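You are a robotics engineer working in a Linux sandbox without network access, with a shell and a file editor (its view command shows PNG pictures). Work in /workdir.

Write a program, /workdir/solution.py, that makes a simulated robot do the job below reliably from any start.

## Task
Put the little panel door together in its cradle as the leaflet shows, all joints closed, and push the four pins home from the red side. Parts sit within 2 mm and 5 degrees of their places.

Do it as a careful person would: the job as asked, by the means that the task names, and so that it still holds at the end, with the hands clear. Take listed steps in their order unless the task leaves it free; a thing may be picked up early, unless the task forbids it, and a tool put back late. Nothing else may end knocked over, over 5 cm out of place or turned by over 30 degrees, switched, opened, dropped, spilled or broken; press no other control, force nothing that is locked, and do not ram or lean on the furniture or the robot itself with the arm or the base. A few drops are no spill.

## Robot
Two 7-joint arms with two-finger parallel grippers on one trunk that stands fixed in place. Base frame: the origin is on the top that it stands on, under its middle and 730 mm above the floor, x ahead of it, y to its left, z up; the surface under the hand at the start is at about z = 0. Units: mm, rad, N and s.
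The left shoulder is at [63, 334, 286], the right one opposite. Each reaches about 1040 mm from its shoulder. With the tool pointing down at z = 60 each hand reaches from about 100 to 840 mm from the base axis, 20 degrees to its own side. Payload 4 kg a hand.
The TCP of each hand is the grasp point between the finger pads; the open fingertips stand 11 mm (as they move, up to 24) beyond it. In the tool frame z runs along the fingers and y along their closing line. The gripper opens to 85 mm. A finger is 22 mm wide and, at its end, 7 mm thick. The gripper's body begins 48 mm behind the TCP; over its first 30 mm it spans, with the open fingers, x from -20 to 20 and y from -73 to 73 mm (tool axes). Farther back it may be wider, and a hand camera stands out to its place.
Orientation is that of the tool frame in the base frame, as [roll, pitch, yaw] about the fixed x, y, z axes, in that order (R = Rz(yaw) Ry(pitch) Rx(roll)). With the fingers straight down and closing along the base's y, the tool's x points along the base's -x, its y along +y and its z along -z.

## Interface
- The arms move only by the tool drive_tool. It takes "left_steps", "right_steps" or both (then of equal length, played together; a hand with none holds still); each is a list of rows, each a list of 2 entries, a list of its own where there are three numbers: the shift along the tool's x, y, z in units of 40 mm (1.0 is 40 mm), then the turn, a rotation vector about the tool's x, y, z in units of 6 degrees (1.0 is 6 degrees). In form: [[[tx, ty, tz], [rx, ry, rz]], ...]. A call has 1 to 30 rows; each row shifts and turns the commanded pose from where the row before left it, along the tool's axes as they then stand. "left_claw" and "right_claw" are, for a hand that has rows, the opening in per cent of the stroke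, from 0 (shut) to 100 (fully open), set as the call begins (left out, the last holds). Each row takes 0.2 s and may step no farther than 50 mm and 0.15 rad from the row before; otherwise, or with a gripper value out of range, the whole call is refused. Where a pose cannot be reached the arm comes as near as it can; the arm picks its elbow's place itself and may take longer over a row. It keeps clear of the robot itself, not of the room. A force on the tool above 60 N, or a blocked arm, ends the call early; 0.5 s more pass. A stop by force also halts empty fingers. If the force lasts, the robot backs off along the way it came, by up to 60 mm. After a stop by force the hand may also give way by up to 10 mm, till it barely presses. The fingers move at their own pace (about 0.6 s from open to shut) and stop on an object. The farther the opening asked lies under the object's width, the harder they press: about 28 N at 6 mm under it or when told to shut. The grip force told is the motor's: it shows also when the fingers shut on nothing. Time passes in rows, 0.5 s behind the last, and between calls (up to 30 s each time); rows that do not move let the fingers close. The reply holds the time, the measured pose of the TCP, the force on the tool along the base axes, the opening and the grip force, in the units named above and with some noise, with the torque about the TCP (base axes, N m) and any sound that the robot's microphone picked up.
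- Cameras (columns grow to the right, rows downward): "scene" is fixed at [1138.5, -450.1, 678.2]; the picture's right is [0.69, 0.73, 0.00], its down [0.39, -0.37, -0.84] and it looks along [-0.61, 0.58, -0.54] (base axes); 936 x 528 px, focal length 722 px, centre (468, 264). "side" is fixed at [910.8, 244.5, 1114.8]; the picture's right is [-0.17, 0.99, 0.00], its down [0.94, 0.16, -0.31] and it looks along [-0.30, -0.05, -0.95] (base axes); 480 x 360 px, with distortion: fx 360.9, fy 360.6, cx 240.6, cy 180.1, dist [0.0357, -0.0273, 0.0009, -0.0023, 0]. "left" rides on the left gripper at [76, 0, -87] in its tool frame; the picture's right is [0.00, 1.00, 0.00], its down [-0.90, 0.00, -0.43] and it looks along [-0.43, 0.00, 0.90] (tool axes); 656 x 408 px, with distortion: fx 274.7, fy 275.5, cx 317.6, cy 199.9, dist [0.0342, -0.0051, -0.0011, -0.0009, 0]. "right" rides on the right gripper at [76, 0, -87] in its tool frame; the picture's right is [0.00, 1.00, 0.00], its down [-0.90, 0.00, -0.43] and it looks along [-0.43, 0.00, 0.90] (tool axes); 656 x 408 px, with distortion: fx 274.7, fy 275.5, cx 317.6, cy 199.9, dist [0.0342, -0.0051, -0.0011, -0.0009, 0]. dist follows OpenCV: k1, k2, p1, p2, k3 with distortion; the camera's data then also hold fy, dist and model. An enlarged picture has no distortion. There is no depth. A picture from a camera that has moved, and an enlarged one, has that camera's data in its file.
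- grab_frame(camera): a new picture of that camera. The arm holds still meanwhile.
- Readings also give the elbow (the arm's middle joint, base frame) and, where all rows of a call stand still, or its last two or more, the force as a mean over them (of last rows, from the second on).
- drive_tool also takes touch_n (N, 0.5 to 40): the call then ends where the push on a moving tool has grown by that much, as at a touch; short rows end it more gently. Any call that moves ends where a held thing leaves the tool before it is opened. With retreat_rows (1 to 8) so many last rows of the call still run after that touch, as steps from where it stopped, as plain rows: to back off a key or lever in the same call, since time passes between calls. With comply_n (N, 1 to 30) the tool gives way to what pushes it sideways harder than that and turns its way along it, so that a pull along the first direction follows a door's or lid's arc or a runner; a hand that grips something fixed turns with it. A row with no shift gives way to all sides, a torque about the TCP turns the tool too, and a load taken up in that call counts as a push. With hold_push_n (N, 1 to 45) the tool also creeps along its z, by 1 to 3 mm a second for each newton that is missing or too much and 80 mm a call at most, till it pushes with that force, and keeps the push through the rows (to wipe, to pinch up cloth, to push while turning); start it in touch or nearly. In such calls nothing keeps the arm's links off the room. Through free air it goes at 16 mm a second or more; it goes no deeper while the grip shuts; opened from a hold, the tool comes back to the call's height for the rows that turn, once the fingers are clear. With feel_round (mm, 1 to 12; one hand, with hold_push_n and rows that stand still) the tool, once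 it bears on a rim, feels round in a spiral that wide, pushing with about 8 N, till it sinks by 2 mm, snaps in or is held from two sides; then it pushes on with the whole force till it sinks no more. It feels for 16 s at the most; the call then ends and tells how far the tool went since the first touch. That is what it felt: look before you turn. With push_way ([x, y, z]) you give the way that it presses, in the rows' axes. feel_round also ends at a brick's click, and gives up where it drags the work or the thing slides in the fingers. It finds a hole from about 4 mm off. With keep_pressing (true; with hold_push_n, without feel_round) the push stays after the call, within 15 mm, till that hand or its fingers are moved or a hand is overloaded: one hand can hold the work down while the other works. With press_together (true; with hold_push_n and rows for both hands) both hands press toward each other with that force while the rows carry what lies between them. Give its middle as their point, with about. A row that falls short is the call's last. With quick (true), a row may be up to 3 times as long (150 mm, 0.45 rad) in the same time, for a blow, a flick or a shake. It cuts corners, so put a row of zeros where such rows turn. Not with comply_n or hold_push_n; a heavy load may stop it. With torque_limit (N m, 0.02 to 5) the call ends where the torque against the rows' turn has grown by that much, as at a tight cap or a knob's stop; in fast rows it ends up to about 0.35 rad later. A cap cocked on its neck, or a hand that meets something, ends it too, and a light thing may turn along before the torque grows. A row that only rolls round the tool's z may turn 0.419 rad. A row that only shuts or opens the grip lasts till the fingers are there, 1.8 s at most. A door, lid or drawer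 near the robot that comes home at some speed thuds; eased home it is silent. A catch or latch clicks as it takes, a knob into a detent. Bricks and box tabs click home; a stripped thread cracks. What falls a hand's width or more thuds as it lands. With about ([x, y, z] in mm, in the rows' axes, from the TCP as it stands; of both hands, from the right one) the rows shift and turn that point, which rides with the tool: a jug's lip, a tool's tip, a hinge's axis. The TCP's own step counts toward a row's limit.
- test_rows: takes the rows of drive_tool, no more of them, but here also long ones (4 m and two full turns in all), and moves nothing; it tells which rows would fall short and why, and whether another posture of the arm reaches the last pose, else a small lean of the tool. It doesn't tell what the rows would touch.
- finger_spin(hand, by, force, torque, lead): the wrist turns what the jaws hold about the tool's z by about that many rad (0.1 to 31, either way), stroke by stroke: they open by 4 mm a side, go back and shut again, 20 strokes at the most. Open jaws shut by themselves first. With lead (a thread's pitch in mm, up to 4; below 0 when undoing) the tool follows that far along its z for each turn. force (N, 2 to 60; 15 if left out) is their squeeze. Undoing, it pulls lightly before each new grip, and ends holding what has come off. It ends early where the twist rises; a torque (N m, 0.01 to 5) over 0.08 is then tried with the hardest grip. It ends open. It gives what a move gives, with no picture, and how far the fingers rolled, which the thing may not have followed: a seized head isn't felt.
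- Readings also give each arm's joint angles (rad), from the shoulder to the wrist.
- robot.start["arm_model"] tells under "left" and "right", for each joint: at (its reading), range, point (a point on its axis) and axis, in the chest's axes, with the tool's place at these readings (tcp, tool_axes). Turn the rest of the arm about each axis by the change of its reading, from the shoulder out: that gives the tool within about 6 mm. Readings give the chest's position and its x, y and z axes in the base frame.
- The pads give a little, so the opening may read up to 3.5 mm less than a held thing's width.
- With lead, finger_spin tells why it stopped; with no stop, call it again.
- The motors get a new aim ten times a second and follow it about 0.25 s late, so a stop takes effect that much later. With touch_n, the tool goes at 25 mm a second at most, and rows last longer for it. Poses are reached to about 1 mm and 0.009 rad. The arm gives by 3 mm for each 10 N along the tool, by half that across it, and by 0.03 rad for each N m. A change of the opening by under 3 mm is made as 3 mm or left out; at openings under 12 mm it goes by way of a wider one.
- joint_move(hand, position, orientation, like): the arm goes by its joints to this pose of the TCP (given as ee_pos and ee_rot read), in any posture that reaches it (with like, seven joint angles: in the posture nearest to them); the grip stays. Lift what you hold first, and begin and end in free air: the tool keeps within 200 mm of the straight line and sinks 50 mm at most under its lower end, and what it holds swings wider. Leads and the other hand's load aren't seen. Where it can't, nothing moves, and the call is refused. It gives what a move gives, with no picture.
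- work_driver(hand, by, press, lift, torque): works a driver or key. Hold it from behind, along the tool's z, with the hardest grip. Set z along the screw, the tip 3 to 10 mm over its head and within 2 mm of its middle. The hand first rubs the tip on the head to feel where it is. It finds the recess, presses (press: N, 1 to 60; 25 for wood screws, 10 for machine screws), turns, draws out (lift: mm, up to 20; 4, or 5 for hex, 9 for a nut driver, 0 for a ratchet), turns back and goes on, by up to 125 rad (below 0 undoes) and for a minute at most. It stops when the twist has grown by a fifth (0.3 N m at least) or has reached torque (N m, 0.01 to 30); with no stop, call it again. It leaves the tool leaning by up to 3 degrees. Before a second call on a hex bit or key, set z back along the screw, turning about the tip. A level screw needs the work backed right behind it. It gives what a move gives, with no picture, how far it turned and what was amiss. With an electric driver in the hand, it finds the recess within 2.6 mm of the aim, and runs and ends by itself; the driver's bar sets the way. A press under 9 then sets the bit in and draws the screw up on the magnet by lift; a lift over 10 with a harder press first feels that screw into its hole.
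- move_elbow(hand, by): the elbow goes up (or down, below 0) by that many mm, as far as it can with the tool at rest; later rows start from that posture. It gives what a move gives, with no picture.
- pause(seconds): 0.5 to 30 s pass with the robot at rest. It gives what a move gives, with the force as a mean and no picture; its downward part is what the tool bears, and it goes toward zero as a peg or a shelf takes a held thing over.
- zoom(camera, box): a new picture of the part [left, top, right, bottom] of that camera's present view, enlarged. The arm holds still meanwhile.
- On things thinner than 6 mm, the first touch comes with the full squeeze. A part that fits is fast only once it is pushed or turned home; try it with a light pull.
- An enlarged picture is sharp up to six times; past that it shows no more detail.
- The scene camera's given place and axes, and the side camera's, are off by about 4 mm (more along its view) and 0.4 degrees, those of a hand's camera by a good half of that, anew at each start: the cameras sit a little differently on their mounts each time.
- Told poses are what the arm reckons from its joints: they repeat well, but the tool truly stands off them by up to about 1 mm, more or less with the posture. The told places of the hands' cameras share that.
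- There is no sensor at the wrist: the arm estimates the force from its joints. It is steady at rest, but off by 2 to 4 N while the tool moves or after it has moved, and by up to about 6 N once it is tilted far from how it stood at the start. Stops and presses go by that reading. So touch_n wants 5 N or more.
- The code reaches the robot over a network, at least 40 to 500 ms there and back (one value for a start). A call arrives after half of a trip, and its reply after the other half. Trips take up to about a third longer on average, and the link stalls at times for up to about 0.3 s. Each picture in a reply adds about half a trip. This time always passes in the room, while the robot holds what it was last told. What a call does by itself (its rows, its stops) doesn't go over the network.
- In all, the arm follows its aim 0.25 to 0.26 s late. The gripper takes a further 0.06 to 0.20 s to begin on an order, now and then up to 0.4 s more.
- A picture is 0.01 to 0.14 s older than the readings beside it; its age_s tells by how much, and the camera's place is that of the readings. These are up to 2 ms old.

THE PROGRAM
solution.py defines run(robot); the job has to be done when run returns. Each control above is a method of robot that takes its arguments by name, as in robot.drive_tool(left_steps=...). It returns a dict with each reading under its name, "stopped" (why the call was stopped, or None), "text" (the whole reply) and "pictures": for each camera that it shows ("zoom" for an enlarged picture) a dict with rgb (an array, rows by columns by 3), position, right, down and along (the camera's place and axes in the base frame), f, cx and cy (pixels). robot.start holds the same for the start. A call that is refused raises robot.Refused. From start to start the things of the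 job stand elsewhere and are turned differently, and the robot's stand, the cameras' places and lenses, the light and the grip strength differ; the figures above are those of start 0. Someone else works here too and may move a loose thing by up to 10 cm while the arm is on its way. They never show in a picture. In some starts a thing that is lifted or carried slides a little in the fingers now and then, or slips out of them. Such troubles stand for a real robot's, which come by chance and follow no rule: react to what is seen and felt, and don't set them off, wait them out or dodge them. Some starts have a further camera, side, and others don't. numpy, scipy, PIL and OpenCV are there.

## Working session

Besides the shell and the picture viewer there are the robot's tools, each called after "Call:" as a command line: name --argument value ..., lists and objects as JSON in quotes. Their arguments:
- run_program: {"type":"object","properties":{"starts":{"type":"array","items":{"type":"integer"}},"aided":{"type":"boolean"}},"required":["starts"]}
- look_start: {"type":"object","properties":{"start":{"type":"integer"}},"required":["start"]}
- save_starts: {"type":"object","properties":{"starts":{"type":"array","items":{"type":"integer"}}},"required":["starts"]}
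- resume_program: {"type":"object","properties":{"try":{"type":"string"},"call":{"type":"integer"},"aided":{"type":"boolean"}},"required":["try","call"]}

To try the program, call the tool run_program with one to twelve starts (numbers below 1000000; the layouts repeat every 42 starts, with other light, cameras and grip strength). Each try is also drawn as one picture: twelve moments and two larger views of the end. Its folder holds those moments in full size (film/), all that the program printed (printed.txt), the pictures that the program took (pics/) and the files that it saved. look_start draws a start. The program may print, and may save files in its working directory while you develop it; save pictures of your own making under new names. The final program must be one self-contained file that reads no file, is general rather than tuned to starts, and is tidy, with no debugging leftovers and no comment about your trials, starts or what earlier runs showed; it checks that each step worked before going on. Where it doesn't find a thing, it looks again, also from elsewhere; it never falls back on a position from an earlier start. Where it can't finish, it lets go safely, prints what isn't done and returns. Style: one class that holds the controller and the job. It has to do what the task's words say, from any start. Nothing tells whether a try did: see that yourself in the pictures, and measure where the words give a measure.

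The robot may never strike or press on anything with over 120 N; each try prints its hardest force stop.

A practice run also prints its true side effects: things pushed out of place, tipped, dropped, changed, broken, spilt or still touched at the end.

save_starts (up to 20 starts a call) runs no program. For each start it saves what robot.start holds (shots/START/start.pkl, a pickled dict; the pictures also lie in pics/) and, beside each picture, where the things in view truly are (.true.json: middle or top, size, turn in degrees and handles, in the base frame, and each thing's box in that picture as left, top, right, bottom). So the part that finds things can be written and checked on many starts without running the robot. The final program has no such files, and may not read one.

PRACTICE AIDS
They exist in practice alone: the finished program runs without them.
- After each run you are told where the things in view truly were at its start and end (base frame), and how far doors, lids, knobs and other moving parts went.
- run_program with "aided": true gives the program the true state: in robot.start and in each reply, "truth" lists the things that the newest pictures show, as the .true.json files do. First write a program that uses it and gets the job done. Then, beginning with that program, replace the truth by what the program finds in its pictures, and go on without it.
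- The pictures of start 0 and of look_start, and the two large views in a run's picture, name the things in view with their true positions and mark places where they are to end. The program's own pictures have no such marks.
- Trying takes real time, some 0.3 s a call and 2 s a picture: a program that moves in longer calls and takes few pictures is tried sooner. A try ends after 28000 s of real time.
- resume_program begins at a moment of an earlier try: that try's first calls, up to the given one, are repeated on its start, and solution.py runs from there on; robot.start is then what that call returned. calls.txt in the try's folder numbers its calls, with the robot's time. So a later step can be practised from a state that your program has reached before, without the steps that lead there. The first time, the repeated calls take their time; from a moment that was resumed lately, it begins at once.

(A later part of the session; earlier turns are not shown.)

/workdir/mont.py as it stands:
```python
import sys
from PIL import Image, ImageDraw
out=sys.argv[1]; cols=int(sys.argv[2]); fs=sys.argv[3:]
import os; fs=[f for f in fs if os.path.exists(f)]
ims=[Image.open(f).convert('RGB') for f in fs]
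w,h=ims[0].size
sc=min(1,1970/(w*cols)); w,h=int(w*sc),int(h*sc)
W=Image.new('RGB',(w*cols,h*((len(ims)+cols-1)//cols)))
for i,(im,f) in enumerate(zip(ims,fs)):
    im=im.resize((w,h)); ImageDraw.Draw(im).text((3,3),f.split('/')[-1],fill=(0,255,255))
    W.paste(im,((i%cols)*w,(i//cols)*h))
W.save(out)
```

```bash
cd /workdir; cat dev/c_vision.py; ls runs/037_start85 | grep -E "60[0-9]|639|623" 
```

```text
# ---------------------------------------------------------------- pictures

DOUBTFUL = 0.45    # with a smaller share of its outline on edges in the pictures, a thing is not there
TABLE_TONES = 0, 0.46, 0.01


def camera_pose(picture):
    axes = np.array([picture["right"], picture["down"], picture["along"]]).T
    return pose(Rotation.from_matrix(axes).as_matrix(), picture["position"])


def tones_of(rgb):
    """Brightness, warmth and yellowness, on a log scale so that shade changes only the first."""
    return np.log(rgb + np.float32(10)) @ np.float32([[0.35, 1, -1], [0.5, 0, 2], [0.15, -1, -1]])


def cast_of(picture):
    """The colour cast of a picture that shows mostly the wooden table."""
    return (np.median(tones_of(picture["rgb"][::4, ::4]), (0, 1)) - TABLE_TONES) * (0, 1, 1)


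def view_of(picture, mount_fix, cast, fingers):
    told = camera_pose(picture)
    return Record(rgb=picture["rgb"], told=told, T=told @ mount_fix, cast=np.float32(cast), fingers=grown(fingers, 2),
                  f=picture["f"], centre=np.array([picture["cx"], picture["cy"]]) - 0.5, cache={})


def cached(work):
    """Keeps what is worked out from a view's pixels with that view."""
    def once(view, *args):
        if (work, args) not in view.cache:
            view.cache[work, args] = work(view, *args)
        return view.cache[work, args]
    return once


def project(view, points):
    p = apply(inverse(view.T), points)
    depth = np.maximum(p[..., 2], 1.0)
    return view.f * p[..., :2] / depth[..., None] + view.centre, depth


def rays(view, uv):
    return unit(np.concatenate([(uv - view.centre) / view.f, np.ones_like(uv[..., :1])], -1)) @ view.T[:3, :3].T


def in_frame(view, uv, margin=4):
    height, width = view.rgb.shape[:2]
    u, v = uv[..., 0], uv[..., 1]
    return (u > margin) & (v > margin) & (u < width - 1 - margin) & (v < height - 1 - margin)


def pixels(view, uv):
    """Row and column of the pixels nearest to uv."""
    height, width = view.rgb.shape[:2]
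    return np.clip(uv[..., 1] + 0.5, 0, height - 1).astype(int), np.clip(uv[..., 0] + 0.5, 0, width - 1).astype(int)


@cached
def tones(view, blur):
    return tones_of(cv2.GaussianBlur(view.rgb.astype(np.float32), (0, 0), blur)) - view.cast


def box_planes(boxes):
    normals = np.swapaxes(boxes[:, :3, :3], 1, 2)
    normals = np.concatenate([normals, -normals], 1)
    offsets = -np.einsum("bkc,bc->bk", normals, boxes[:, :3, 3]) - np.tile(boxes[:, 3, :3], 2)
    return np.concatenate([normals, offsets[..., None]], -1)


def blocked(points, eye, planes):
    """Which points have one of the convex pieces between them and the eye."""
    start = planes[..., :3] @ points.T + planes[..., 3:] + 0.05
    rate = (planes[..., :3] @ eye + planes[..., 3] + 0.05)[..., None] - start
    t = -start / np.where(np.abs(rate) < 1e-9, 1e-9, rate)
    enter, leave = np.where(rate < -1e-9, t, 0).max(1), np.where(rate < -1e-9, 1, t).min(1)
    return (np.minimum(leave, 1) > np.maximum(enter, 0) + 5e-4).any(0)


def in_sight(view, part, local, screens, wanted):
    """The numbers of those wanted points of the part that the view shows."""
    eye, world = view.T[:3, 3], apply(part.T, local)
    keep = np.nonzero(wanted & in_frame(view, project(view, world)[0]))[0]
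    keep = keep[~blocked(local[keep], apply(inverse(part.T), eye), part.shape.planes)]
    return keep[~blocked(world[keep], eye, box_planes(np.concatenate([view.fingers, grown(screens, -0.8)])))]


def outline(view, part, screens):
    """The points on the part's edges that the view shows, and how its moves shift them across the edges."""
    form, C = part.shape, view.T
    facing = np.einsum("nkc,nc->nk", form.normals, apply(inverse(part.T), C[:3, 3]) - form.points) > 0
    wanted = facing.any(1)
    if form.smooth:
        wanted &= (facing[:, 0] != facing[:, 1]) | (np.prod(form.normals, axis=1).sum(1) < 0.85)
    keep = in_sight(view, part, form.points, screens, wanted)
    points, along = apply(part.T, form.points[keep]), form.along[keep] @ part.T[:3, :3].T
    uv, depth = project(view, points)
    run = (project(view, points + 0.1 * along)[0] - uv) * 10 * form.span[keep, None]
    across, length = unit(run)[:, ::-1] * (-1, 1), np.linalg.norm(run, axis=1)
    shift = np.c_[across * view.f, -(across * (uv - view.centre)).sum(1)] / depth[:, None] @ C[:3, :3].T
    return Record(view=view, index=keep, points=points, uv=uv, run=run, across=across, scale=view.f / depth,
                  weight=np.minimum(length / 8, 1.5), shift=shift)


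def contrast(line, reach):
    """How strong an edge the picture has at each offset across the outline, up to reach mm off."""
    width = max(reach * np.median(line.scale), 2.5)
    step = max(0.5, width / 20)
    offsets = step * np.arange(-np.ceil(width / step) - 3, np.ceil(width / step) + 4)
    image = tones(line.view, 0.6 * 2 ** max(0, round(np.log2(step * 1.3))))
    grid = (line.uv[:, None, None] + line.across[:, None, None] * offsets[:, None, None]
            + line.run[:, None, None] * np.linspace(-0.4, 0.4, 5)[:, None]).astype(np.float32)
    profile = cv2.remap(image, grid.reshape(len(grid), -1, 2), None, cv2.INTER_LINEAR, borderMode=cv2.BORDER_REPLICATE)
    profile = profile.reshape(len(grid), -1, 5, 3).mean(2)
    return offsets[2:-2], np.linalg.norm((profile[:, 4:] - profile[:, :-4]) * (1, 0.7, 0.7), axis=-1), width


def peaks_of(strength):
    peak = np.zeros(strength.shape)
    peak[:, 1:-1] = (strength[:, 1:-1] > strength[:, :-2]) & (strength[:, 1:-1] >= strength[:, 2:])
    return peak * strength ** 2 / (strength ** 2 + 0.09 ** 2)


def nearest_edges(line, reach):
    """For each point of the outline the offset of the picture's edge in pixels, and how sure that edge is."""
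    offsets, strength, width = contrast(line, reach)
    peaks = peaks_of(strength)
    best = np.clip((peaks * np.exp(-2 * (offsets / width) ** 2)).argmax(1), 1, len(offsets) - 2)
    each = np.arange(len(best))
    before, at, after = (strength[each, best + k] for k in (-1, 0, 1))
    fine = np.clip(0.5 * (before - after) / np.minimum(before - 2 * at + after, -1e-6), -0.5, 0.5)
    return offsets[best] + fine * (offsets[1] - offsets[0]), peaks[each, best], width


def outlines(views, parts, screens):
    """The outlines of parts that move as one, about the middle of the first."""
    lines = [outline(view, part, np.concatenate([screens, boxes_of([p for p in parts if p is not part])]))
             for view, part in product(views, parts)]
    for line in lines:
        line.J = np.c_[line.shift, np.cross(line.points - parts[0].T[:3, 3], line.shift)]
    return [line for line in lines if len(line.uv) > 2]


def nudge(parts, step):
    middle = pose(p=parts[0].T[:3, 3])
    change = nudged(middle, step) @ inverse(middle)
    for part in parts:
        part.T = change @ part.T


def nudged(T, step):
    return pose(turn(step[3:]) @ T[:3, :3], T[:3, 3] + step[:3])


def step_to(A, B):
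    return np.r_[B[:3, 3] - A[:3, 3], turn_of(B[:3, :3] @ A[:3, :3].T)]


def freedom(shift, angle, axes=np.eye(3)):
    """How far a pose may be off, in mm and degrees along the axes: the root of its covariance."""
    return np.kron(np.eye(2), axes) * np.r_[np.ones(3) * shift, np.ones(3) * angle * DEG]


def snap(parts, views, screens, free):
    """Searches the poses that free allows for the one whose outline lies best on the pictures' edges."""
    lines = outlines(views, parts, screens)
    if not lines:
        return
    tables = []
    for line in lines:
        spread = np.linalg.norm(line.J @ free, axis=1) / line.scale
        offsets, strength, _ = contrast(line, 2.5 * np.percentile(spread, 80) + 1)
        tables.append((line, offsets, peaks_of(strength).astype(np.float32)))
    rng, kept = np.random.default_rng(0), np.zeros((1, 6))
    for spread, count in ((1.0, 1500), (0.45, 500), (0.2, 400), (0.1, 300)):
        tried = np.r_[kept, kept[rng.integers(len(kept), size=count)] + spread * rng.normal(size=(count, 6))]
        score = -0.3 * (tried ** 2).sum(1)
        for line, offsets, peaks in tables:
            blur = 0.8 + 3 * spread
            table = np.minimum(cv2.GaussianBlur(peaks, (25, 1), blur) * blur * 2.5, 1)
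            table -= table.mean(1, keepdims=True)
            table[:, [0, -1]] = 0
            at = (tried @ (line.J @ free).T - offsets[0]) / (offsets[1] - offsets[0]) + 0.5
            score += table[np.arange(len(table)), np.clip(at, 0, len(offsets) - 1).astype(int)] @ line.weight
        kept = tried[np.argsort(-score)[:max(4, int(24 * spread))]]
    nudge(parts, free @ kept[0])


def fit(parts, views, screens, free, reaches=(2.5, 1.6, 1.0, 0.7), search=True):
    """Moves the parts as one, as far as free lets them, till their edges lie on those in the pictures.

    Returns the covariance of the pose.
    """
    start, prior = parts[0].T, np.linalg.inv(free @ free.T)
    if search:
        snap(parts, views, screens, free)
    for reach in reaches:
        H, g = prior.copy(), prior @ step_to(parts[0].T, start)
        for line in outlines(views, parts, screens):
            offset, sure, width = nearest_edges(line, reach)
            weight = line.weight * sure / (1 + (3 * offset / width) ** 2) / (1 + (0.25 * line.scale) ** 2)
            H += line.J.T @ (line.J * weight[:, None])
            g += line.J.T @ (weight * offset)
        nudge(parts, np.linalg.solve(H, g))
    return np.linalg.inv(H)


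def calibrate(part, views, screens):
    """Fits a standing thing together with the camera's error on its mount, and returns that error."""
    H = np.diag(np.r_[freedom((5, 5, 0.3), (0.1, 0.1, 3)).diagonal(), freedom(2.5, 0.2).diagonal()] ** -2)
    g = np.zeros(12)
    for view in views:
        seen = thing(part.kind, part.T)
        view.T, R = view.told, view.told[:3, :3]
        fit([seen], [view], screens, freedom((4, 4, 3), (0.3, 0.3, 0.8)))
        spread = fit([seen], [view], screens, freedom(10, 3), search=False) + freedom(0.2, 0.03) ** 2
        lever = np.cross(R.T, (seen.T - view.T)[:3, 3]).T
        J = np.c_[np.eye(6), -np.block([[R, lever], [0 * R, R]])]
        H += J.T @ np.linalg.solve(spread, J)
        g += J.T @ np.linalg.solve(spread, step_to(part.T, seen.T))
    step = np.linalg.solve(H, g)
    part.T = nudged(part.T, step[:6])
    return nudged(pose(), step[6:])


def edge_support(parts, views, screens, within=0.8, grace=0.1):
    """The share of the parts' outline that lies on edges in the pictures, and how much outline shows.

    Long edges would also fit a part that has moved along them, so the share is at most grace above that of the others.
    """
    found, total = np.zeros((2, 2))
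    for line in outlines(views, parts, screens):
        offset, sure, _ = nearest_edges(line, within)
        lengthwise = parts[0].T[:3, np.ptp(parts[0].shape.corners, axis=0).argmax()]
        weights = np.array([line.weight, line.weight * np.minimum((2.5 * line.shift @ lengthwise / line.scale) ** 2, 1)])
        found += weights @ (sure * np.exp(-0.5 * (offset / np.maximum(within * line.scale, 0.9)) ** 2))
        total += weights.sum(1)
    share = found[0] / max(total[0], 1e-6)
    return min(share, (found[1] + 3 * share) / (total[1] + 3) + grace), total[0]


def refit(parts, views, screens, freedoms, enough=0.68):
    """Fits the parts with ever more freedom till the pictures bear them out; returns how far they do."""
    best, seen = 0.0, parts
    for free in freedoms:
        tried = [thing(part.kind, part.T) for part in parts]
        fit(tried, views, screens, free)
        share = edge_support(tried, views, screens)[0]
        if share > best + 0.04:
            best, seen = share, tried
        if best > enough:
            break
    for part, other in zip(parts, seen if best > DOUBTFUL else parts):
        part.T = other.T
    return best
ck_608.pkl
depth_603.pkl
o_608_far.jpg
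o_608_own.jpg
o_623_far.jpg
o_623_own.jpg
o_639_far.jpg
o_639_own.jpg
sight_608.pkl
sight_623.pkl
sight_639.pkl
```

```bash
cd /workdir; cat dev/y_debug.py; cat dev/ld.py; cat dev/sm.sh
```

```text
import pickle as _pk, os as _os, time as _tm
np.set_printoptions(precision=2, suppress=True, linewidth=200, legacy="1.25")
_KEPT, _CALLS, _N, _LIMIT = {}, [0], [0], [1100]
def _fmt(a):
    if isinstance(a, (float, np.floating)): return "%.2f" % a
    if isinstance(a, (list, tuple)): return "(" + " ".join(map(_fmt, a)) + ")"
    if isinstance(a, np.ndarray) and a.shape == (6,): return _fmt(a[:3]) + _fmt(a[3:] / DEG)
    if isinstance(a, np.ndarray) and a.ndim == 1: return "[" + " ".join("%.1f" % v for v in a) + "]"
    return str(a)
def log(*a):
    with open("log.txt", "a") as f: f.write("%d " % _CALLS[0] + " ".join(map(_fmt, a)) + "\n")
def _strip(x):
    if isinstance(x, Record) and hasattr(x, "rgb"): return Record(**{**vars(x), "cache": {}})
    if isinstance(x, (list, tuple)): return type(x)(map(_strip, x))
    return x
def keep(key, x):
    _N[0] += 1
    _pk.dump(_strip(x), open("%s_%03d.pkl" % (key, _CALLS[0]), "wb"))
def picture(tag, v, things):
    im = v.rgb.copy()
    for t in things:
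        line = outline(v, t, boxes_of([o for o in things if o is not t]))
        for u in line.uv: cv2.circle(im, tuple(np.round(u * 8).astype(int)), 7, (0, 255, 255) if t.kind in GRASPS else (60, 60, 255), -1, cv2.LINE_AA, 3)
    cv2.imwrite("o_%03d_%s.jpg" % (_CALLS[0], tag), im[..., ::-1])
def spy(job, tag, centre=None, radius=170):
    p = job.scene; C = camera_pose(p)
    c = apply(inverse(C), apply(job.cradle.T, (0, 0, 130)) if centre is None else centre)
    m = p["f"] * c[:2] / c[2] + (p["cx"], p["cy"]); h = p["f"] * radius / c[2] * np.array((1.5, 1))
    size = np.array(p["rgb"].shape[1::-1]); h = np.minimum(h, size / 2); m = np.clip(m, h, size - h)
    cv2.imwrite("s_%03d_%s.jpg" % (_CALLS[0], tag.replace(" ", "_")), job.robot.zoom(camera="scene", box=list(np.r_[m - h, m + h]))["pictures"]["zoom"]["rgb"][..., ::-1])
def checkpoint(job, name):
    log("CHECKPOINT", name, job.reading["time"])
    _pk.dump({k: _strip(v) for k, v in vars(job).items() if k != "robot"} | {"reading": {k: v for k, v in job.reading.items() if k != "pictures"}}, open("ck_%d.pkl" % _CALLS[0], "wb"))
_TRUTH = []
def truths(job):
    rows = [(family(t["name"]), np.array(t.get("centre", t.get("top")), float), t.get("tilt"), t.get("yaw")) for t in _TRUTH]
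    c = [r for r in rows if r[0] == "cradle"]
    if not c: return ""
    F = inverse(pose(job.cradle.T[:3, :3], c[0][1] - 32 * Z))
    return " ".join("%s%s/%s" % (n[:2], np.round(apply(F, p)).astype(int).tolist(), t) for n, p, t, _ in rows if n != "cradle" and np.linalg.norm(apply(F, p)[:2] / (150, 70)) < 1.2).replace(", ", ",")
_JOB, _TOLD = [], set()
def _watch():
    job = _JOB[0]
    if not job.things or not job.placed_parts() and job.missing(): return
    for t in _TRUTH:
        fam, c = family(t["name"]), np.array(t.get("centre", t.get("top")))
        if fam in ("stile", "rail", "pin", "panel", "cradle"):
            d = min([np.linalg.norm((o.T[:3, 3] - c) * (1, 1, fam != "cradle")) for o in job.things if family(o.kind) == fam] + [999])
            if d > 7 and (fam, *c) not in _TOLD and not any(h and family(h.part.kind) == fam for h in job.held.values()):
                _TOLD.add((fam, *c)); log("TRUTH-OFF", t["name"], c, t.get("yaw"), t.get("tilt"), d)
class _Counted:
    def __init__(s, robot): s._r = robot; s.start = robot.start; s.Refused = robot.Refused
    def __getattr__(s, n):
        f = getattr(s._r, n)
        def call(**k):
            _CALLS[0] += 1
            if _CALLS[0] > _LIMIT[0]: raise SystemExit("too many calls")
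            try: r = f(**k)
            except s.Refused as e:
                log("REFUSED", n, e); raise
            if r.get("truth"):
                _TRUTH[:] = r["truth"]; _watch()
            if n == "joint_move":
                h = k["hand"]; off = np.abs(np.array(r[h + "_joint angles"]) - k["like"]).max()
                if off > 0.1: log("POSTURE", h, off, np.array(k["like"]), np.array(r[h + "_joint angles"]), r["text"][:200].replace("\n", " "))
            if r.get("stopped") and "touch_n" not in k: log("STOPPED", n, r["stopped"])
            return r
        return call
def make_job(robot):
    robot = _Counted(robot)
    if robot.start["time"] > 0:
        path = [l for l in open("/workdir/resume.txt").read().split() if "_start%s/" % _os.getcwd().split("start")[-1] in l][-1]
        path, _, budget = path.partition(":")
        job = DoorJob.__new__(DoorJob); job.slid = 0.0; job.doubts = 0; job.casts = {c: [0 * X] for c in ("left", "right", "scene")}; vars(job).update(_pk.load(open(path, "rb"))); job.robot = robot; job.reading = robot.start
        _CALLS[0] = int(path.split("_")[-1][:-4])
        _LIMIT[0] = _CALLS[0] + int(budget or 130)
        for t in job.things: t.shape = SHAPES[t.kind]; vars(t).setdefault("stuck_in", None)
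        for p in job.steps[-1]: p.yields = True
        job.fence_in(next(t for t in job.things if t.kind == "leaflet"))
        _JOB.append(job)
        return job, True
    job = DoorJob(robot); job.scene = robot.start["pictures"]["scene"]
    _JOB.append(job)
    return job, False
import sys, pickle
sys.path.insert(0, '/workdir')
from solution import *
import solution
def load(p): return pickle.load(open(p, 'rb'))
solution.log=lambda *a: print(*map(solution._fmt,a)); log=solution.log
def job_at(path,start=None):
    import re
    s=int(re.search(r'start(\d+)',path)[1]); ck=load(path)
    j=DoorJob(Record(start=load(f'/workdir/shots/{s%42 if start is None else start}/start.pkl')))
    steps=j.steps
    vars(j).update(ck)
    for t in j.things: t.shape=SHAPES[t.kind]; vars(t).setdefault("stuck_in", None)
    return j
def show(legs):
    return [(l.hand,l.part.kind,l.put.place and l.put.place.name,np.array(l.terms),l.width,l.take.tool[:3,2],l.put.tool[:3,2]) for l in legs or []]
_load=load
def _fix(x):
    if isinstance(x,Record) and hasattr(x,'rgb') and not hasattr(x,'cast'): x.cast=np.float32([0,0,0])
    elif isinstance(x,(list,tuple)):
        for y in x: _fix(y)
    return x
def load(p): return _fix(_load(p))
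_job_at=job_at
def job_at(path,start=None):
    j=_job_at(path,start)
    return j
#!/bin/bash
# summary of a batch: sm.sh RUNNUMBER
for d in /workdir/runs/$1_start*; do echo "== $(basename $d) $(tail -1 $d/printed.txt | cut -c1-150)"; grep -E "${2:-FAILED|SLIPPED|RETRY|TRUTH-OFF|STOPPED|gone|search|door found|PRESS|DRAG}" $d/log.txt | cut -c1-${3:-130} | head -${4:-14}; done
```

```bash
cd /workdir; python3 mont.py /tmp/m85.png 3 runs/037_start85/o_608_own.jpg runs/037_start85/o_623_own.jpg runs/037_start85/o_639_own.jpg runs/037_start85/o_608_far.jpg runs/037_start85/o_623_far.jpg runs/037_start85/o_639_far.jpg; cat dev/d_find.py | sed -n '/def colour_support/,/^def [a-z_]*(/p' | head -50; cat dev/d_grasp.py
```

```text
def colour_support(part, views, screens):
    """How well the part's faces have their colours in the pictures, from -1 to 1."""
    form, agree = part.shape, [np.zeros(1)]
    for view in views:
        toward = unit(apply(inverse(part.T), view.T[:3, 3]) - form.spots)
        keep = in_sight(view, part, form.spots, screens, (toward * form.spot_normals).sum(1) > 0.25)
        uv = project(view, apply(part.T, form.spots[keep]))[0]
        agree.append(colour_maps(view)[(form.spot_colours[keep], *pixels(view, uv))])
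    return np.concatenate(agree).mean()


def distinct(form, poses, scores, most, gap):


# ---------------------------------------------------------------- grasps and places

def grasps_on(closing, width, along, face, tips, enough, toll=0.0):
    """Grasps that close along an axis on a pair of faces, as rows of (pose, width, cost).

    face and tips give the faces' extent and the fingertips' places, along and across; enough is the
    area of pad on the face that makes a full grip.
    """
    axes = np.array([along, np.cross(closing, along)])
    pad = np.array(list(product(np.arange(0.5, 38), np.arange(-10.5, 11))))
    low, high = np.array([span(face[0]), span(face[1])]).T
    for angle, tip in product(np.arange(24) * 15 * DEG, product(*tips)):
        c, s = np.cos(angle), np.sin(angle)
        touch = tip - pad @ np.array([(c, s), (-s, c)])
        touch = touch[((touch > low) & (touch < high)).all(1)]
        if len(touch) > 0.4 * enough:
            way = (c, s) @ axes
            cost = toll + 4 * max(1 - len(touch) / enough, 0) + abs(touch[:, 0].mean() - (low + high)[0] / 2) / 40
            for sign in (1, -1):
                yield pose(frame(way, sign * closing), tip @ axes - fingertip(width) * way), width, cost


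def grasp_table(kind, *sets):
    """The grasps that leave the open hand clear of the part, without those that its symmetry repeats."""
    form, rows, seen = SHAPES[kind], [], set()
    for G, width, cost in (row for rows_of_set in sets for row in rows_of_set):
        key = min(tuple(np.round(S @ G + 1e-3, 1).ravel() + 0.0) for S in form.same[::len(form.same) // 12 * 6 or 1])
        if key not in seen:
            seen.add(key)
            rows.append((G, width, cost))
    G, width, cost = map(np.array, zip(*rows))
    free = clearance(placed(G, HAND_BODY), form.boxes) > 3
    for each in np.unique(width):
        free[width == each] &= clearance(placed(G[width == each], finger_boxes(each + 7)), form.boxes) > 1.5
    return Record(G=G[free], width=width[free], cost=cost[free])


def rail_grasps(kind):
    places = (-45, -30, -15, 0, 15, 30, 45)
    return grasp_table(kind, grasps_on(X, 36, Z, (RAIL_BODY, 9), (places, (-6, -3, 0, 3, 6)), 270),
                       grasps_on(Y, 18, Z, (RAIL_BODY, 18), (places, (-12, -5, 5, 12)), 400),
                       *(grasps_on(X, 19.7, Z, ((s * 61, s * 80)[::s], 2.8), ((s * 64, s * 73), (-5, 0, 5)), 100, toll=7)
                         for s in (-1, 1)))


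GRASPS = {
    "stile": grasp_table("stile", grasps_on(Y, 18, X, (135, 18), ((-60, -25, 0, 25, 60), (-8, -5, -2, 2, 5, 8)), 400),
                         grasps_on(Y, 18, X, (135, 18), ((-115, -90, 90, 115), (-2, 2)), 400, toll=5),
                         grasps_on(Y, 18, X, (135, 18), ((-25, 0, 25), (-11, 11)), 250, toll=5),
                         grasps_on(Z, 36, X, (135, 9), ((-60, 0, 60), (-6, -2, 2, 6)), 300)),
    "end rail": rail_grasps("end rail"), "centre rail": rail_grasps("centre rail"),
    "panel": grasp_table("panel", grasps_on(Y, 13.8, X, (24.6, 43.6), ((-10, 0, 10), (-28, -18, 0, 18, 28)), 480)),
    "pin": grasp_table("pin", grasps_on(Y, 15, Z, ((PIN_NECK, PIN_END), 3),
                                        ((2, 6, 10, 14, 18), (-10, -5, -3, -1, 1, 3, 5, 10)), 120),
                       grasps_on(Z, 52, X, (2, 2), ((-5, 0, 5), (-5, 0, 5)), 16, toll=6))}


def presses():
    """The tool's poses, in a pin's frame, that set the shut fingers' tip, edge or side on the pin's head."""
    G, cost = [], []
    for angle, sign in product((0, 30, 45, 60, 75, 90), (1, -1)):
        way = turn(angle * DEG * Y) @ -Z
        tip = PIN_END * Z - 11 * (angle > 0) * np.cross(way, Y) + 6 * (angle == 90) * way
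        G.append(pose(frame(way, sign * Y), tip - fingertip(0) * way))
        cost.append(float(angle == 90))
    return Record(G=np.array(G), width=np.zeros(len(G)), cost=np.array(cost))


PRESSES = presses()
SCOOP_OPENING, PANEL_LENGTH = 50.0, 133.0
PANEL_ENDS = np.array([same @ pose(p=(0, -1.3, -PANEL_LENGTH / 2)) for same in SHAPES["panel"].same])


def scooping(path, slope, roll, bite):
    """The tool's poses that set a fingertip bite mm under a flat panel's end, tip the panel up and go down over it.

    path holds the end's poses as it is first pushed along, with z across the panel and y up. In the last pose
    the panel's foot lies in the plane on which the fingers close.
    """
    share, foot = np.linspace(0, 1, 22)[:, None], pose(p=PANEL_LENGTH * Z)
    tipped = path[-1] @ foot @ pose(turn((58 * DEG + np.arcsin(path[-1, 2, 2])) * share * X)) @ inverse(foot)
    pad = np.r_[path[:1] @ pose(turn(slope * X), -7 * Z), path @ pose(turn(slope * X), 3 * Z),
                tipped @ pose(turn((slope + (13 * DEG - slope) * share) * X), (3 + 10 * share ** 2) * Z)]
    pad = np.r_[pad, pad[-1] @ pose(p=np.linspace(0, 37 - bite, 5)[1:, None] * Z)]
    return pad @ pose(turn(roll * Z), (0, SCOOP_OPENING / 2, bite - fingertip(SCOOP_OPENING)))


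# The side that is up where a part is laid down, and the angle from which it is left to fall on that side.
RESTS_ON = {"stile": [(Z, 0), (-Z, 0), (Y, 0)], "end rail": [(Y, 0), (X, 0), (-X, 0), (Y, 48), (Y, -48)],
            "centre rail": [(Y, 0), (X, 0), (Y, 48)], "panel": [], "pin": [(Y, 0)]}


def stop_on(T, out, place=None, aloft=False, after=None, snag=0.0):
    """An end of a part's move, at T, with the vector along which the part leaves it or comes to it.

    It is a place in the door, a meeting aloft, or else a spot where the part lies, or falls over to after.
    snag tells how far the part has to push others aside to leave.
    """
    return Record(T=T, out=out, place=place, aloft=aloft, after=T if after is None else after, snag=snag)


def slot(name, kind, p, R=None, out=Z, depth=24.0, yields=False):
    """A part's place in the cradle's frame, entered from depth mm away toward out.

    Where something yields to a miss, the force does not tell of one.
    """
    return Record(name=name, kind=kind, T=pose(R, p), out=out, depth=depth, yields=yields, part=None)


def job_steps():
    """The leaflet's steps, each with the places that it fills."""
    sides = ((-1, "first"), (1, "second"))
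    return [[slot("bottom stile", "stile", (0, 0, 58))],
            [slot("centre rail", "centre rail", (0, 0, 135))]
            + [slot(f"{name} end rail", "end rail", (s * MORTISE_PITCH, 0, 135), turn(np.pi * (s > 0) * Z))
               for s, name in sides],
            [slot(f"{name} panel", "panel", (s * MORTISE_PITCH / 2, 0, 134.8), depth=126) for s, name in sides],
            [slot("top stile", "stile", (0, 0, 212), turn(np.pi * X), yields=True)],
            *([slot(f"{name} {level} pin", "pin", (s * MORTISE_PITCH, -9 + PIN_NECK, z), frame(-Y, Z), -Y,
                    yields=level == "upper") for s, name in sides] for level, z in (("lower", 64), ("upper", 206)))]
```

View /tmp/m85.png

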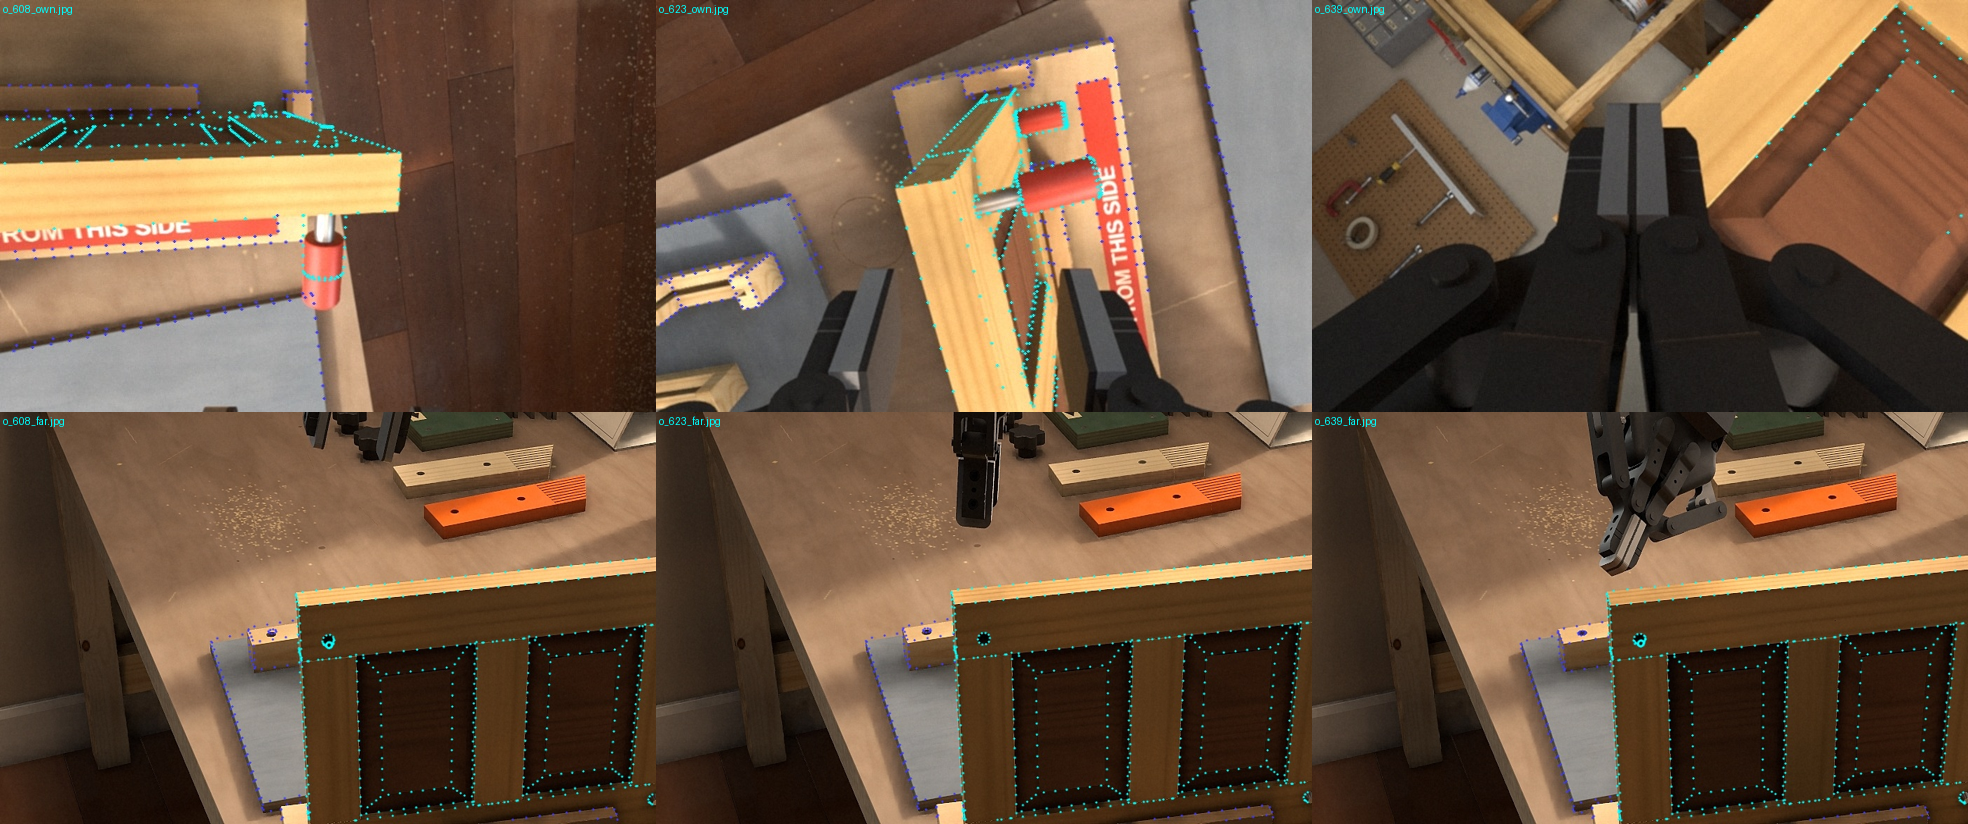

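```bash
cd /workdir; cat dev/e_motion.py
```

```text
# ---------------------------------------------------------------- the controller and the job

BACK = 100.0    # how far behind a grasp the open hand starts and ends
HOVER = 30.0    # how far short of its way in a carried part arrives
SAG = 25.0    # how far a part may slide down between the pads
STROKE = 10.0    # how far the door's top may be made to lean
SLIDE = 25.0    # how far pushes that miss may slide the cradle in all
ROOMS = 0.8, -1.5    # the least room round the hand that a plan may leave, and as a last resort
LYING, UPRIGHT, TALLEST = 45.0, 175.0, 265.0    # how high things may stand that have not been found


def other_hand(hand):
    return HANDS[hand == "left"]


class Stuck(Exception):
    """The job cannot go on."""


class DoorJob:
    SWIVELS = np.array([0, 0.25, -0.25, 0.5, -0.5, 0.8, -0.8])

    def __init__(self, robot):
        self.robot = robot
        self.reading = start = robot.start
        chest = pose(np.array(start["chest axes"]).T, start["chest position"])
        self.arms = {hand: arm_from_model(start["arm_model"][hand], chest) for hand in HANDS}
        self.lens = start["pictures"]
        self.mount = {hand: inverse(self.tool(hand)) @ camera_pose(self.lens[hand]) for hand in HANDS}
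        self.mount_fix, self.registered = {camera: pose() for camera in self.lens}, False
        self.casts = {camera: [cast_of(picture)] for camera, picture in self.lens.items()}
        self.held = {hand: None for hand in HANDS}
        self.things, self.cradle, self.boards = [], None, ()
        self.steps, self.doubts, self.reviewed, self.slid = job_steps(), 0, False, 0.0
        self.failed, self.least_room = {hand: [] for hand in HANDS}, ROOMS[0]
        self.unknown_height = TALLEST
        self.walls = np.array([wall(0 * X, -X, 50)] + [wall(0 * X, unit((-1, s, 0)), 305) for s in (-1, 1)])

    # ------------------------------------------------------------ readings

    def tool(self, hand):
        return pose(Rotation.from_euler("xyz", self.reading[hand + "_ee_rot"]).as_matrix(),
                    self.reading[hand + "_ee_pos"])

    def joints(self, hand):
        return np.array(self.reading[hand + "_joint angles"])

    def opening(self, hand):
        return float(np.clip(self.reading[hand + "_opening"], 0, 85))

    def force(self, hand):
        return np.array(self.reading[hand + "_ft_force"])

    def note(self, reading):
        """Takes in a reply and moves what the hands hold along with them."""
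        self.reading = reading
        for hand, hold in self.held.items():
            if hold:
                hold.part.T = trued(self.tool(hand) @ hold.in_tool)
        return reading

    # ------------------------------------------------------------ moving

    def drive(self, hand, poses, opening=None, start=None, **options):
        """Drives through the poses, one row each; tells whether all rows ran."""
        poses = [self.tool(hand) if start is None else start, *poses]
        steps = [inverse(A) @ B for A, B in zip(poses, poses[1:])]
        rows = [[list(step[:3, 3] / 40), list(turn_of(step[:3, :3]) / (6 * DEG))] for step in steps]
        if opening is not None:
            options[hand + "_claw"] = float(np.clip(opening / 0.85, 0, 100))
        for first in range(0, len(rows), 30):
            if self.note(self.robot.drive_tool(**{hand + "_steps": rows[first:first + 30]}, **options))["stopped"]:
                return False
        return True

    def move(self, hand, T, speed=30.0, **options):
        """Moves straight to T, easing in and out, by at most speed mm a row."""
        start = self.tool(hand)
        distance, angle = apart(start, T)
        rows = int(np.ceil(1.4 * max(distance / speed, angle / (speed * 0.004), 0.5)))
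        share = np.arange(1, rows + 1) / rows
        return self.drive(hand, between(start, T, share - np.sin(2 * np.pi * share) * 0.06), **options)

    def set_opening(self, hand, opening):
        self.drive(hand, [self.tool(hand)], opening)

    def obstacles(self, hand, *leave_out):
        """The boxes of the room and of the known things, but for those left out and what the hand holds."""
        held = [self.held[hand].part] if self.held[hand] else []
        return np.concatenate([ROOM, self.walls, self.screens(*leave_out, *held)])

    def traffic(self, hand):
        """What a travelling hand keeps clear of besides: the other arm, and things that have not been found."""
        other = other_hand(hand)
        return np.concatenate([[box(3000, 3000, (0, self.unknown_height))],
                               grown(placed(self.tool(other), self.load_boxes(other)), 4),
                               grown(link_boxes(self.arms[other], self.joints(other)), 15)])

    def load_boxes(self, hand):
        """The hand with what it holds, or else with the space in which its fingers close, in the tool's frame."""
        hold, opening = self.held[hand], self.opening(hand)
        load = placed(hold.in_tool, hold.part.shape.boxes) if hold else [box(11, opening / 2 + 1, (-48, fingertip(0)))]
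        return np.concatenate([hand_boxes(opening), load])

    def reach(self, hand, stations, fixed, near=None):
        """For runs of tool poses (n, stations, 4, 4), the best posture at the first and its cost."""
        arm = self.arms[hand]
        q, room = postures(arm, stations[:, :, None], self.SWIVELS)
        room = np.where(np.abs(q - q[:, :1]).max((1, 3)) < 1.3, room.min(1), -1)
        cost = np.where(room > 0.1, 6 * np.maximum(0.4 - room, 0) + 0.8 * self.SWIVELS ** 2, np.inf)
        if near is not None:
            cost += 0.25 * np.abs(q[:, 0] - near).max(-1)
        i, j = np.nonzero(np.isfinite(cost))
        if len(i):
            gap = clearance(link_boxes(arm, q[i, :, j]), fixed, 40).min(-1)
            cost[i, j] += np.where(gap > 5, (40 - gap) / 40, np.inf)
        best = cost.argmin(1)
        each = np.arange(len(best))
        return q[each, 0, best], cost[each, best]

    def off_table(self, points):
        """How far the points lie outside the strip of table that the two boards span."""
        start, end = (board.T[:2, 3] for board in self.boards)
        along = np.clip((points[..., :2] - start) @ (end - start) / np.sum((end - start) ** 2), 0, 1)
        return np.maximum(np.linalg.norm(points[..., :2] - start - along[..., None] * (end - start), axis=-1) - 120, 0)

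    def route(self, hand, goal):
        """Postures to pass on a free way to the goal posture, or None."""
        arm, load, groups = self.arms[hand], self.load_boxes(hand), (self.obstacles(hand), self.traffic(hand))
        start, rng = self.joints(hand), np.random.default_rng(0)

        def gaps(q, sag):
            T = forward(arm, q)[0]
            pairs = list(product((placed(T, load), link_boxes(arm, q)), groups))
            if self.held[hand] and sag:
                pairs.append((placed(shifted(T, -sag * Z), load[len(hand_boxes(0)):]), groups[0]))
            return np.stack([clearance(boxes, fixed) for boxes, fixed in pairs], -1)

        def free(a, b, margin, sag):
            q = np.linspace(a, b, 3 + int(np.abs(b - a) @ (45, 45, 35, 35, 25, 25, 8)))
            gap, T = gaps(q, sag), forward(arm, q)[0]
            way = np.r_[0, np.cumsum(np.linalg.norm(np.diff(apply(T, 100 * np.eye(3)), axis=0), axis=-1).max(-1))][:, None]
            wanted = np.minimum(gap[0] + margin / 360 * way, gap[-1] + margin / 360 * (way[-1] - way)) - 2
            return (gap >= np.minimum(wanted, margin)).all()

        def raised(q):
            T = forward(arm, q)[0]
            shifts = [30 * Z, 70 * Z, 160 * Z, -70 * T[:3, 2], *(turn(k * 72 * DEG * Z) @ (40, 0, 40) for k in range(5))]
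            return ([track(arm, q, shifted(T, shift)) for shift in shifts]
                    + [q - (0, lift, 0, 0, 0, 0, 0) for lift in (0.1, 0.25, 0.55)]
                    + [np.r_[q[0], 0.1, 0, 1.3, 0, 1.6, q[6]]])

        def lowered(share, rise):
            q = start + share * (goal - start)
            return track(arm, q, pose(forward(arm, q)[0][:3, :3], (1 - share, share) @ ends + rise * Z))

        def lengths_of(nodes):
            """The length of the leg between each two postures; a load makes high and outlying legs count more."""
            legs, exposure = nodes - nodes[:, None], 0.0
            if self.held[hand]:
                way = forward(arm, nodes[:, None] + np.linspace(0.1, 0.9, 5)[:, None, None, None] * legs)[0][..., :3, 3]
                exposure = np.mean(np.maximum(way[..., 2] - ends[:, 2].max(), 0) / 100 + self.off_table(way) / 50, 0)
            return np.abs(legs).max(-1) * (1 + exposure) + 0.3

        ends = forward(arm, [start, goal])[0][:, :3, 3]
        if lengths_of(np.array([start, goal]))[0, 1] < np.abs(goal - start).max() + 0.6 and free(start, goal, 18, SAG):
            return [goal]
        spread = raised(start) + raised(goal)
        if self.held[hand]:
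            spread += [lowered(share, rise) for share in (0.25, 0.5, 0.75) for rise in (0, 60, 130)]
        spread = np.r_[spread, rng.choice(spread, 50) + rng.normal(size=(50, 7)) * rng.uniform(0.05, 0.4, (50, 1))]
        spread = spread[((spread > arm.limits[:, 0] + 0.05) & (spread < arm.limits[:, 1] - 0.05)).all(1)]
        for margin, sag in ((18, SAG), (18, 0), (7, 0)):
            nodes = np.r_[[start, goal], spread[(gaps(spread, sag) > margin).all(1)][:52]]
            lengths, passed = lengths_of(nodes), set()
            while (toward := dijkstra(lengths, indices=1, return_predecessors=True)[1])[0] >= 0:
                path = [0]
                while path[-1] != 1:
                    path.append(toward[path[-1]])
                for i, j in set(zip(path, path[1:])) - passed:
                    lengths[i, j] = lengths[j, i] = lengths[i, j] * free(nodes[i], nodes[j], margin, sag)
                    passed.add((i, j))
                if lengths[path[:-1], path[1:]].all():
                    return list(nodes[path[1:]])
        return None

    def swing(self, hand, goal):
        """Turns the joints to the goal posture, in legs that each keep near a straight line."""
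        arm, start = self.arms[hand], self.joints(hand)
        T = forward(arm, np.linspace(start, goal, 15))[0]
        way = T[:, :3, 3]
        if (np.linalg.norm(way - np.linspace(way[0], way[-1], 15), axis=1).max() < 130
                and way[:, 2].min() > way[[0, -1], 2].min() - 35):
            try:
                return not self.note(self.robot.joint_move(
                    hand=hand, position=list(way[-1]), like=list(goal),
                    orientation=list(Rotation.from_matrix(T[-1, :3, :3]).as_euler("xyz"))))["stopped"]
            except self.robot.Refused:
                log("refused", hand, start, goal, way[0], way[-1])
                if np.abs(goal - start).max() < 0.7:
                    rows = 2 + int(np.abs(goal - start) @ (30, 30, 25, 25, 15, 15, 12))
                    arrived = self.drive(hand, forward(arm, np.linspace(start, goal, rows)[1:])[0], start=T[0])
                    return arrived and apart(self.tool(hand), T[-1])[0] < 15
        return self.swing(hand, (start + goal) / 2) and self.swing(hand, goal)

    def travel(self, hand, T, q):
        """Brings the tool to T in about the posture q; tells whether it got there."""
        way = self.route(hand, track(self.arms[hand], q, T))
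        return way is not None and all(self.swing(hand, goal) for goal in way)

    def travel_to_any(self, hand, poses, penalty=0.0):
        """Travels to whichever of the poses is easiest to reach and leaves the fingers room to open and shut."""
        fixed = np.concatenate([self.obstacles(hand), self.traffic(hand)])
        q, cost = self.reach(hand, poses[:, None], fixed, self.joints(hand))
        room = np.minimum(clearance(placed(poses, self.load_boxes(hand)), fixed) - 20,
                          clearance(placed(poses, finger_boxes(85)), fixed, 3))
        cost += penalty + np.where(room > 0, 0, np.inf)
        return any(self.travel(hand, poses[i], q[i]) for i in np.argsort(cost)[:4] if np.isfinite(cost[i]))

    def park(self, hand):
        side = 1 if hand == "left" else -1
        poses = pose(pointing_down(np.arange(12) * 30 * DEG), (400, side * 590, 420))
        return apart(self.tool(hand), poses[0])[0] < 30 or self.travel_to_any(hand, poses)

    # ------------------------------------------------------------ looking

    def zoom(self, camera, T, centre, radius):
        """A picture from the camera, which stands at T, enlarged round the ball that is given."""
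        lens, p = self.lens[camera], apply(inverse(T), centre)
        size, depth = np.array(lens["rgb"].shape[1::-1], float), max(p[2], 30)
        half = size / 2 * np.clip(2 * lens["f"] * radius / depth / size[1], 1 / 6, 1)
        middle = np.clip(lens["f"] * p[:2] / depth + (lens["cx"], lens["cy"]), half, size - half)
        return self.robot.zoom(camera=camera, box=list(np.r_[middle - half, middle + half]))["pictures"]["zoom"]

    def shoot(self, hand, centre, radius):
        """A view from the hand's camera as it stands."""
        picture = self.zoom(hand, self.tool(hand) @ self.mount[hand], centre, radius)
        if radius > 185:
            self.casts[hand].append(cast_of(picture))
        other = other_hand(hand)
        robot = [placed(self.tool(hand), finger_boxes(self.opening(hand))),
                 placed(self.tool(other), hand_boxes(self.opening(other)))]
        return view_of(picture, self.mount_fix[hand], np.median(self.casts[hand], 0), np.concatenate(robot))

    def face(self, hand, centre, distance, toward):
        """Takes the camera to about that distance from centre, that way; tells whether it could."""
        poses, penalty = [], []
        for lean, scale in product((1, 0.6), (1, 0.85, 1.2)):
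            way = unit(Z + lean * (unit(toward) - Z))
            eye = centre + way * distance * scale
            for pitch, side in ((12, 0), (0, 0), (25, 0), (12, 18), (12, -18)):
                yaw = np.arange(18) * 20 * DEG
                R = frame(-way, pointing_down(yaw)[..., 1]) @ turn((side * DEG, pitch * DEG, 0))
                poses.append(pose(R, eye - R @ self.mount[hand][:3, 3]))
                penalty.append(np.full(18, 3 * (1 - lean) + 3 * abs(scale - 1) + 0.02 * (abs(pitch - 12) + abs(side))))
        return self.travel_to_any(hand, np.concatenate(poses), np.concatenate(penalty))

    def look(self, hand, centre, radius, distance, toward=Z):
        return self.shoot(hand, centre, radius) if self.face(hand, centre, distance, toward) else None
```

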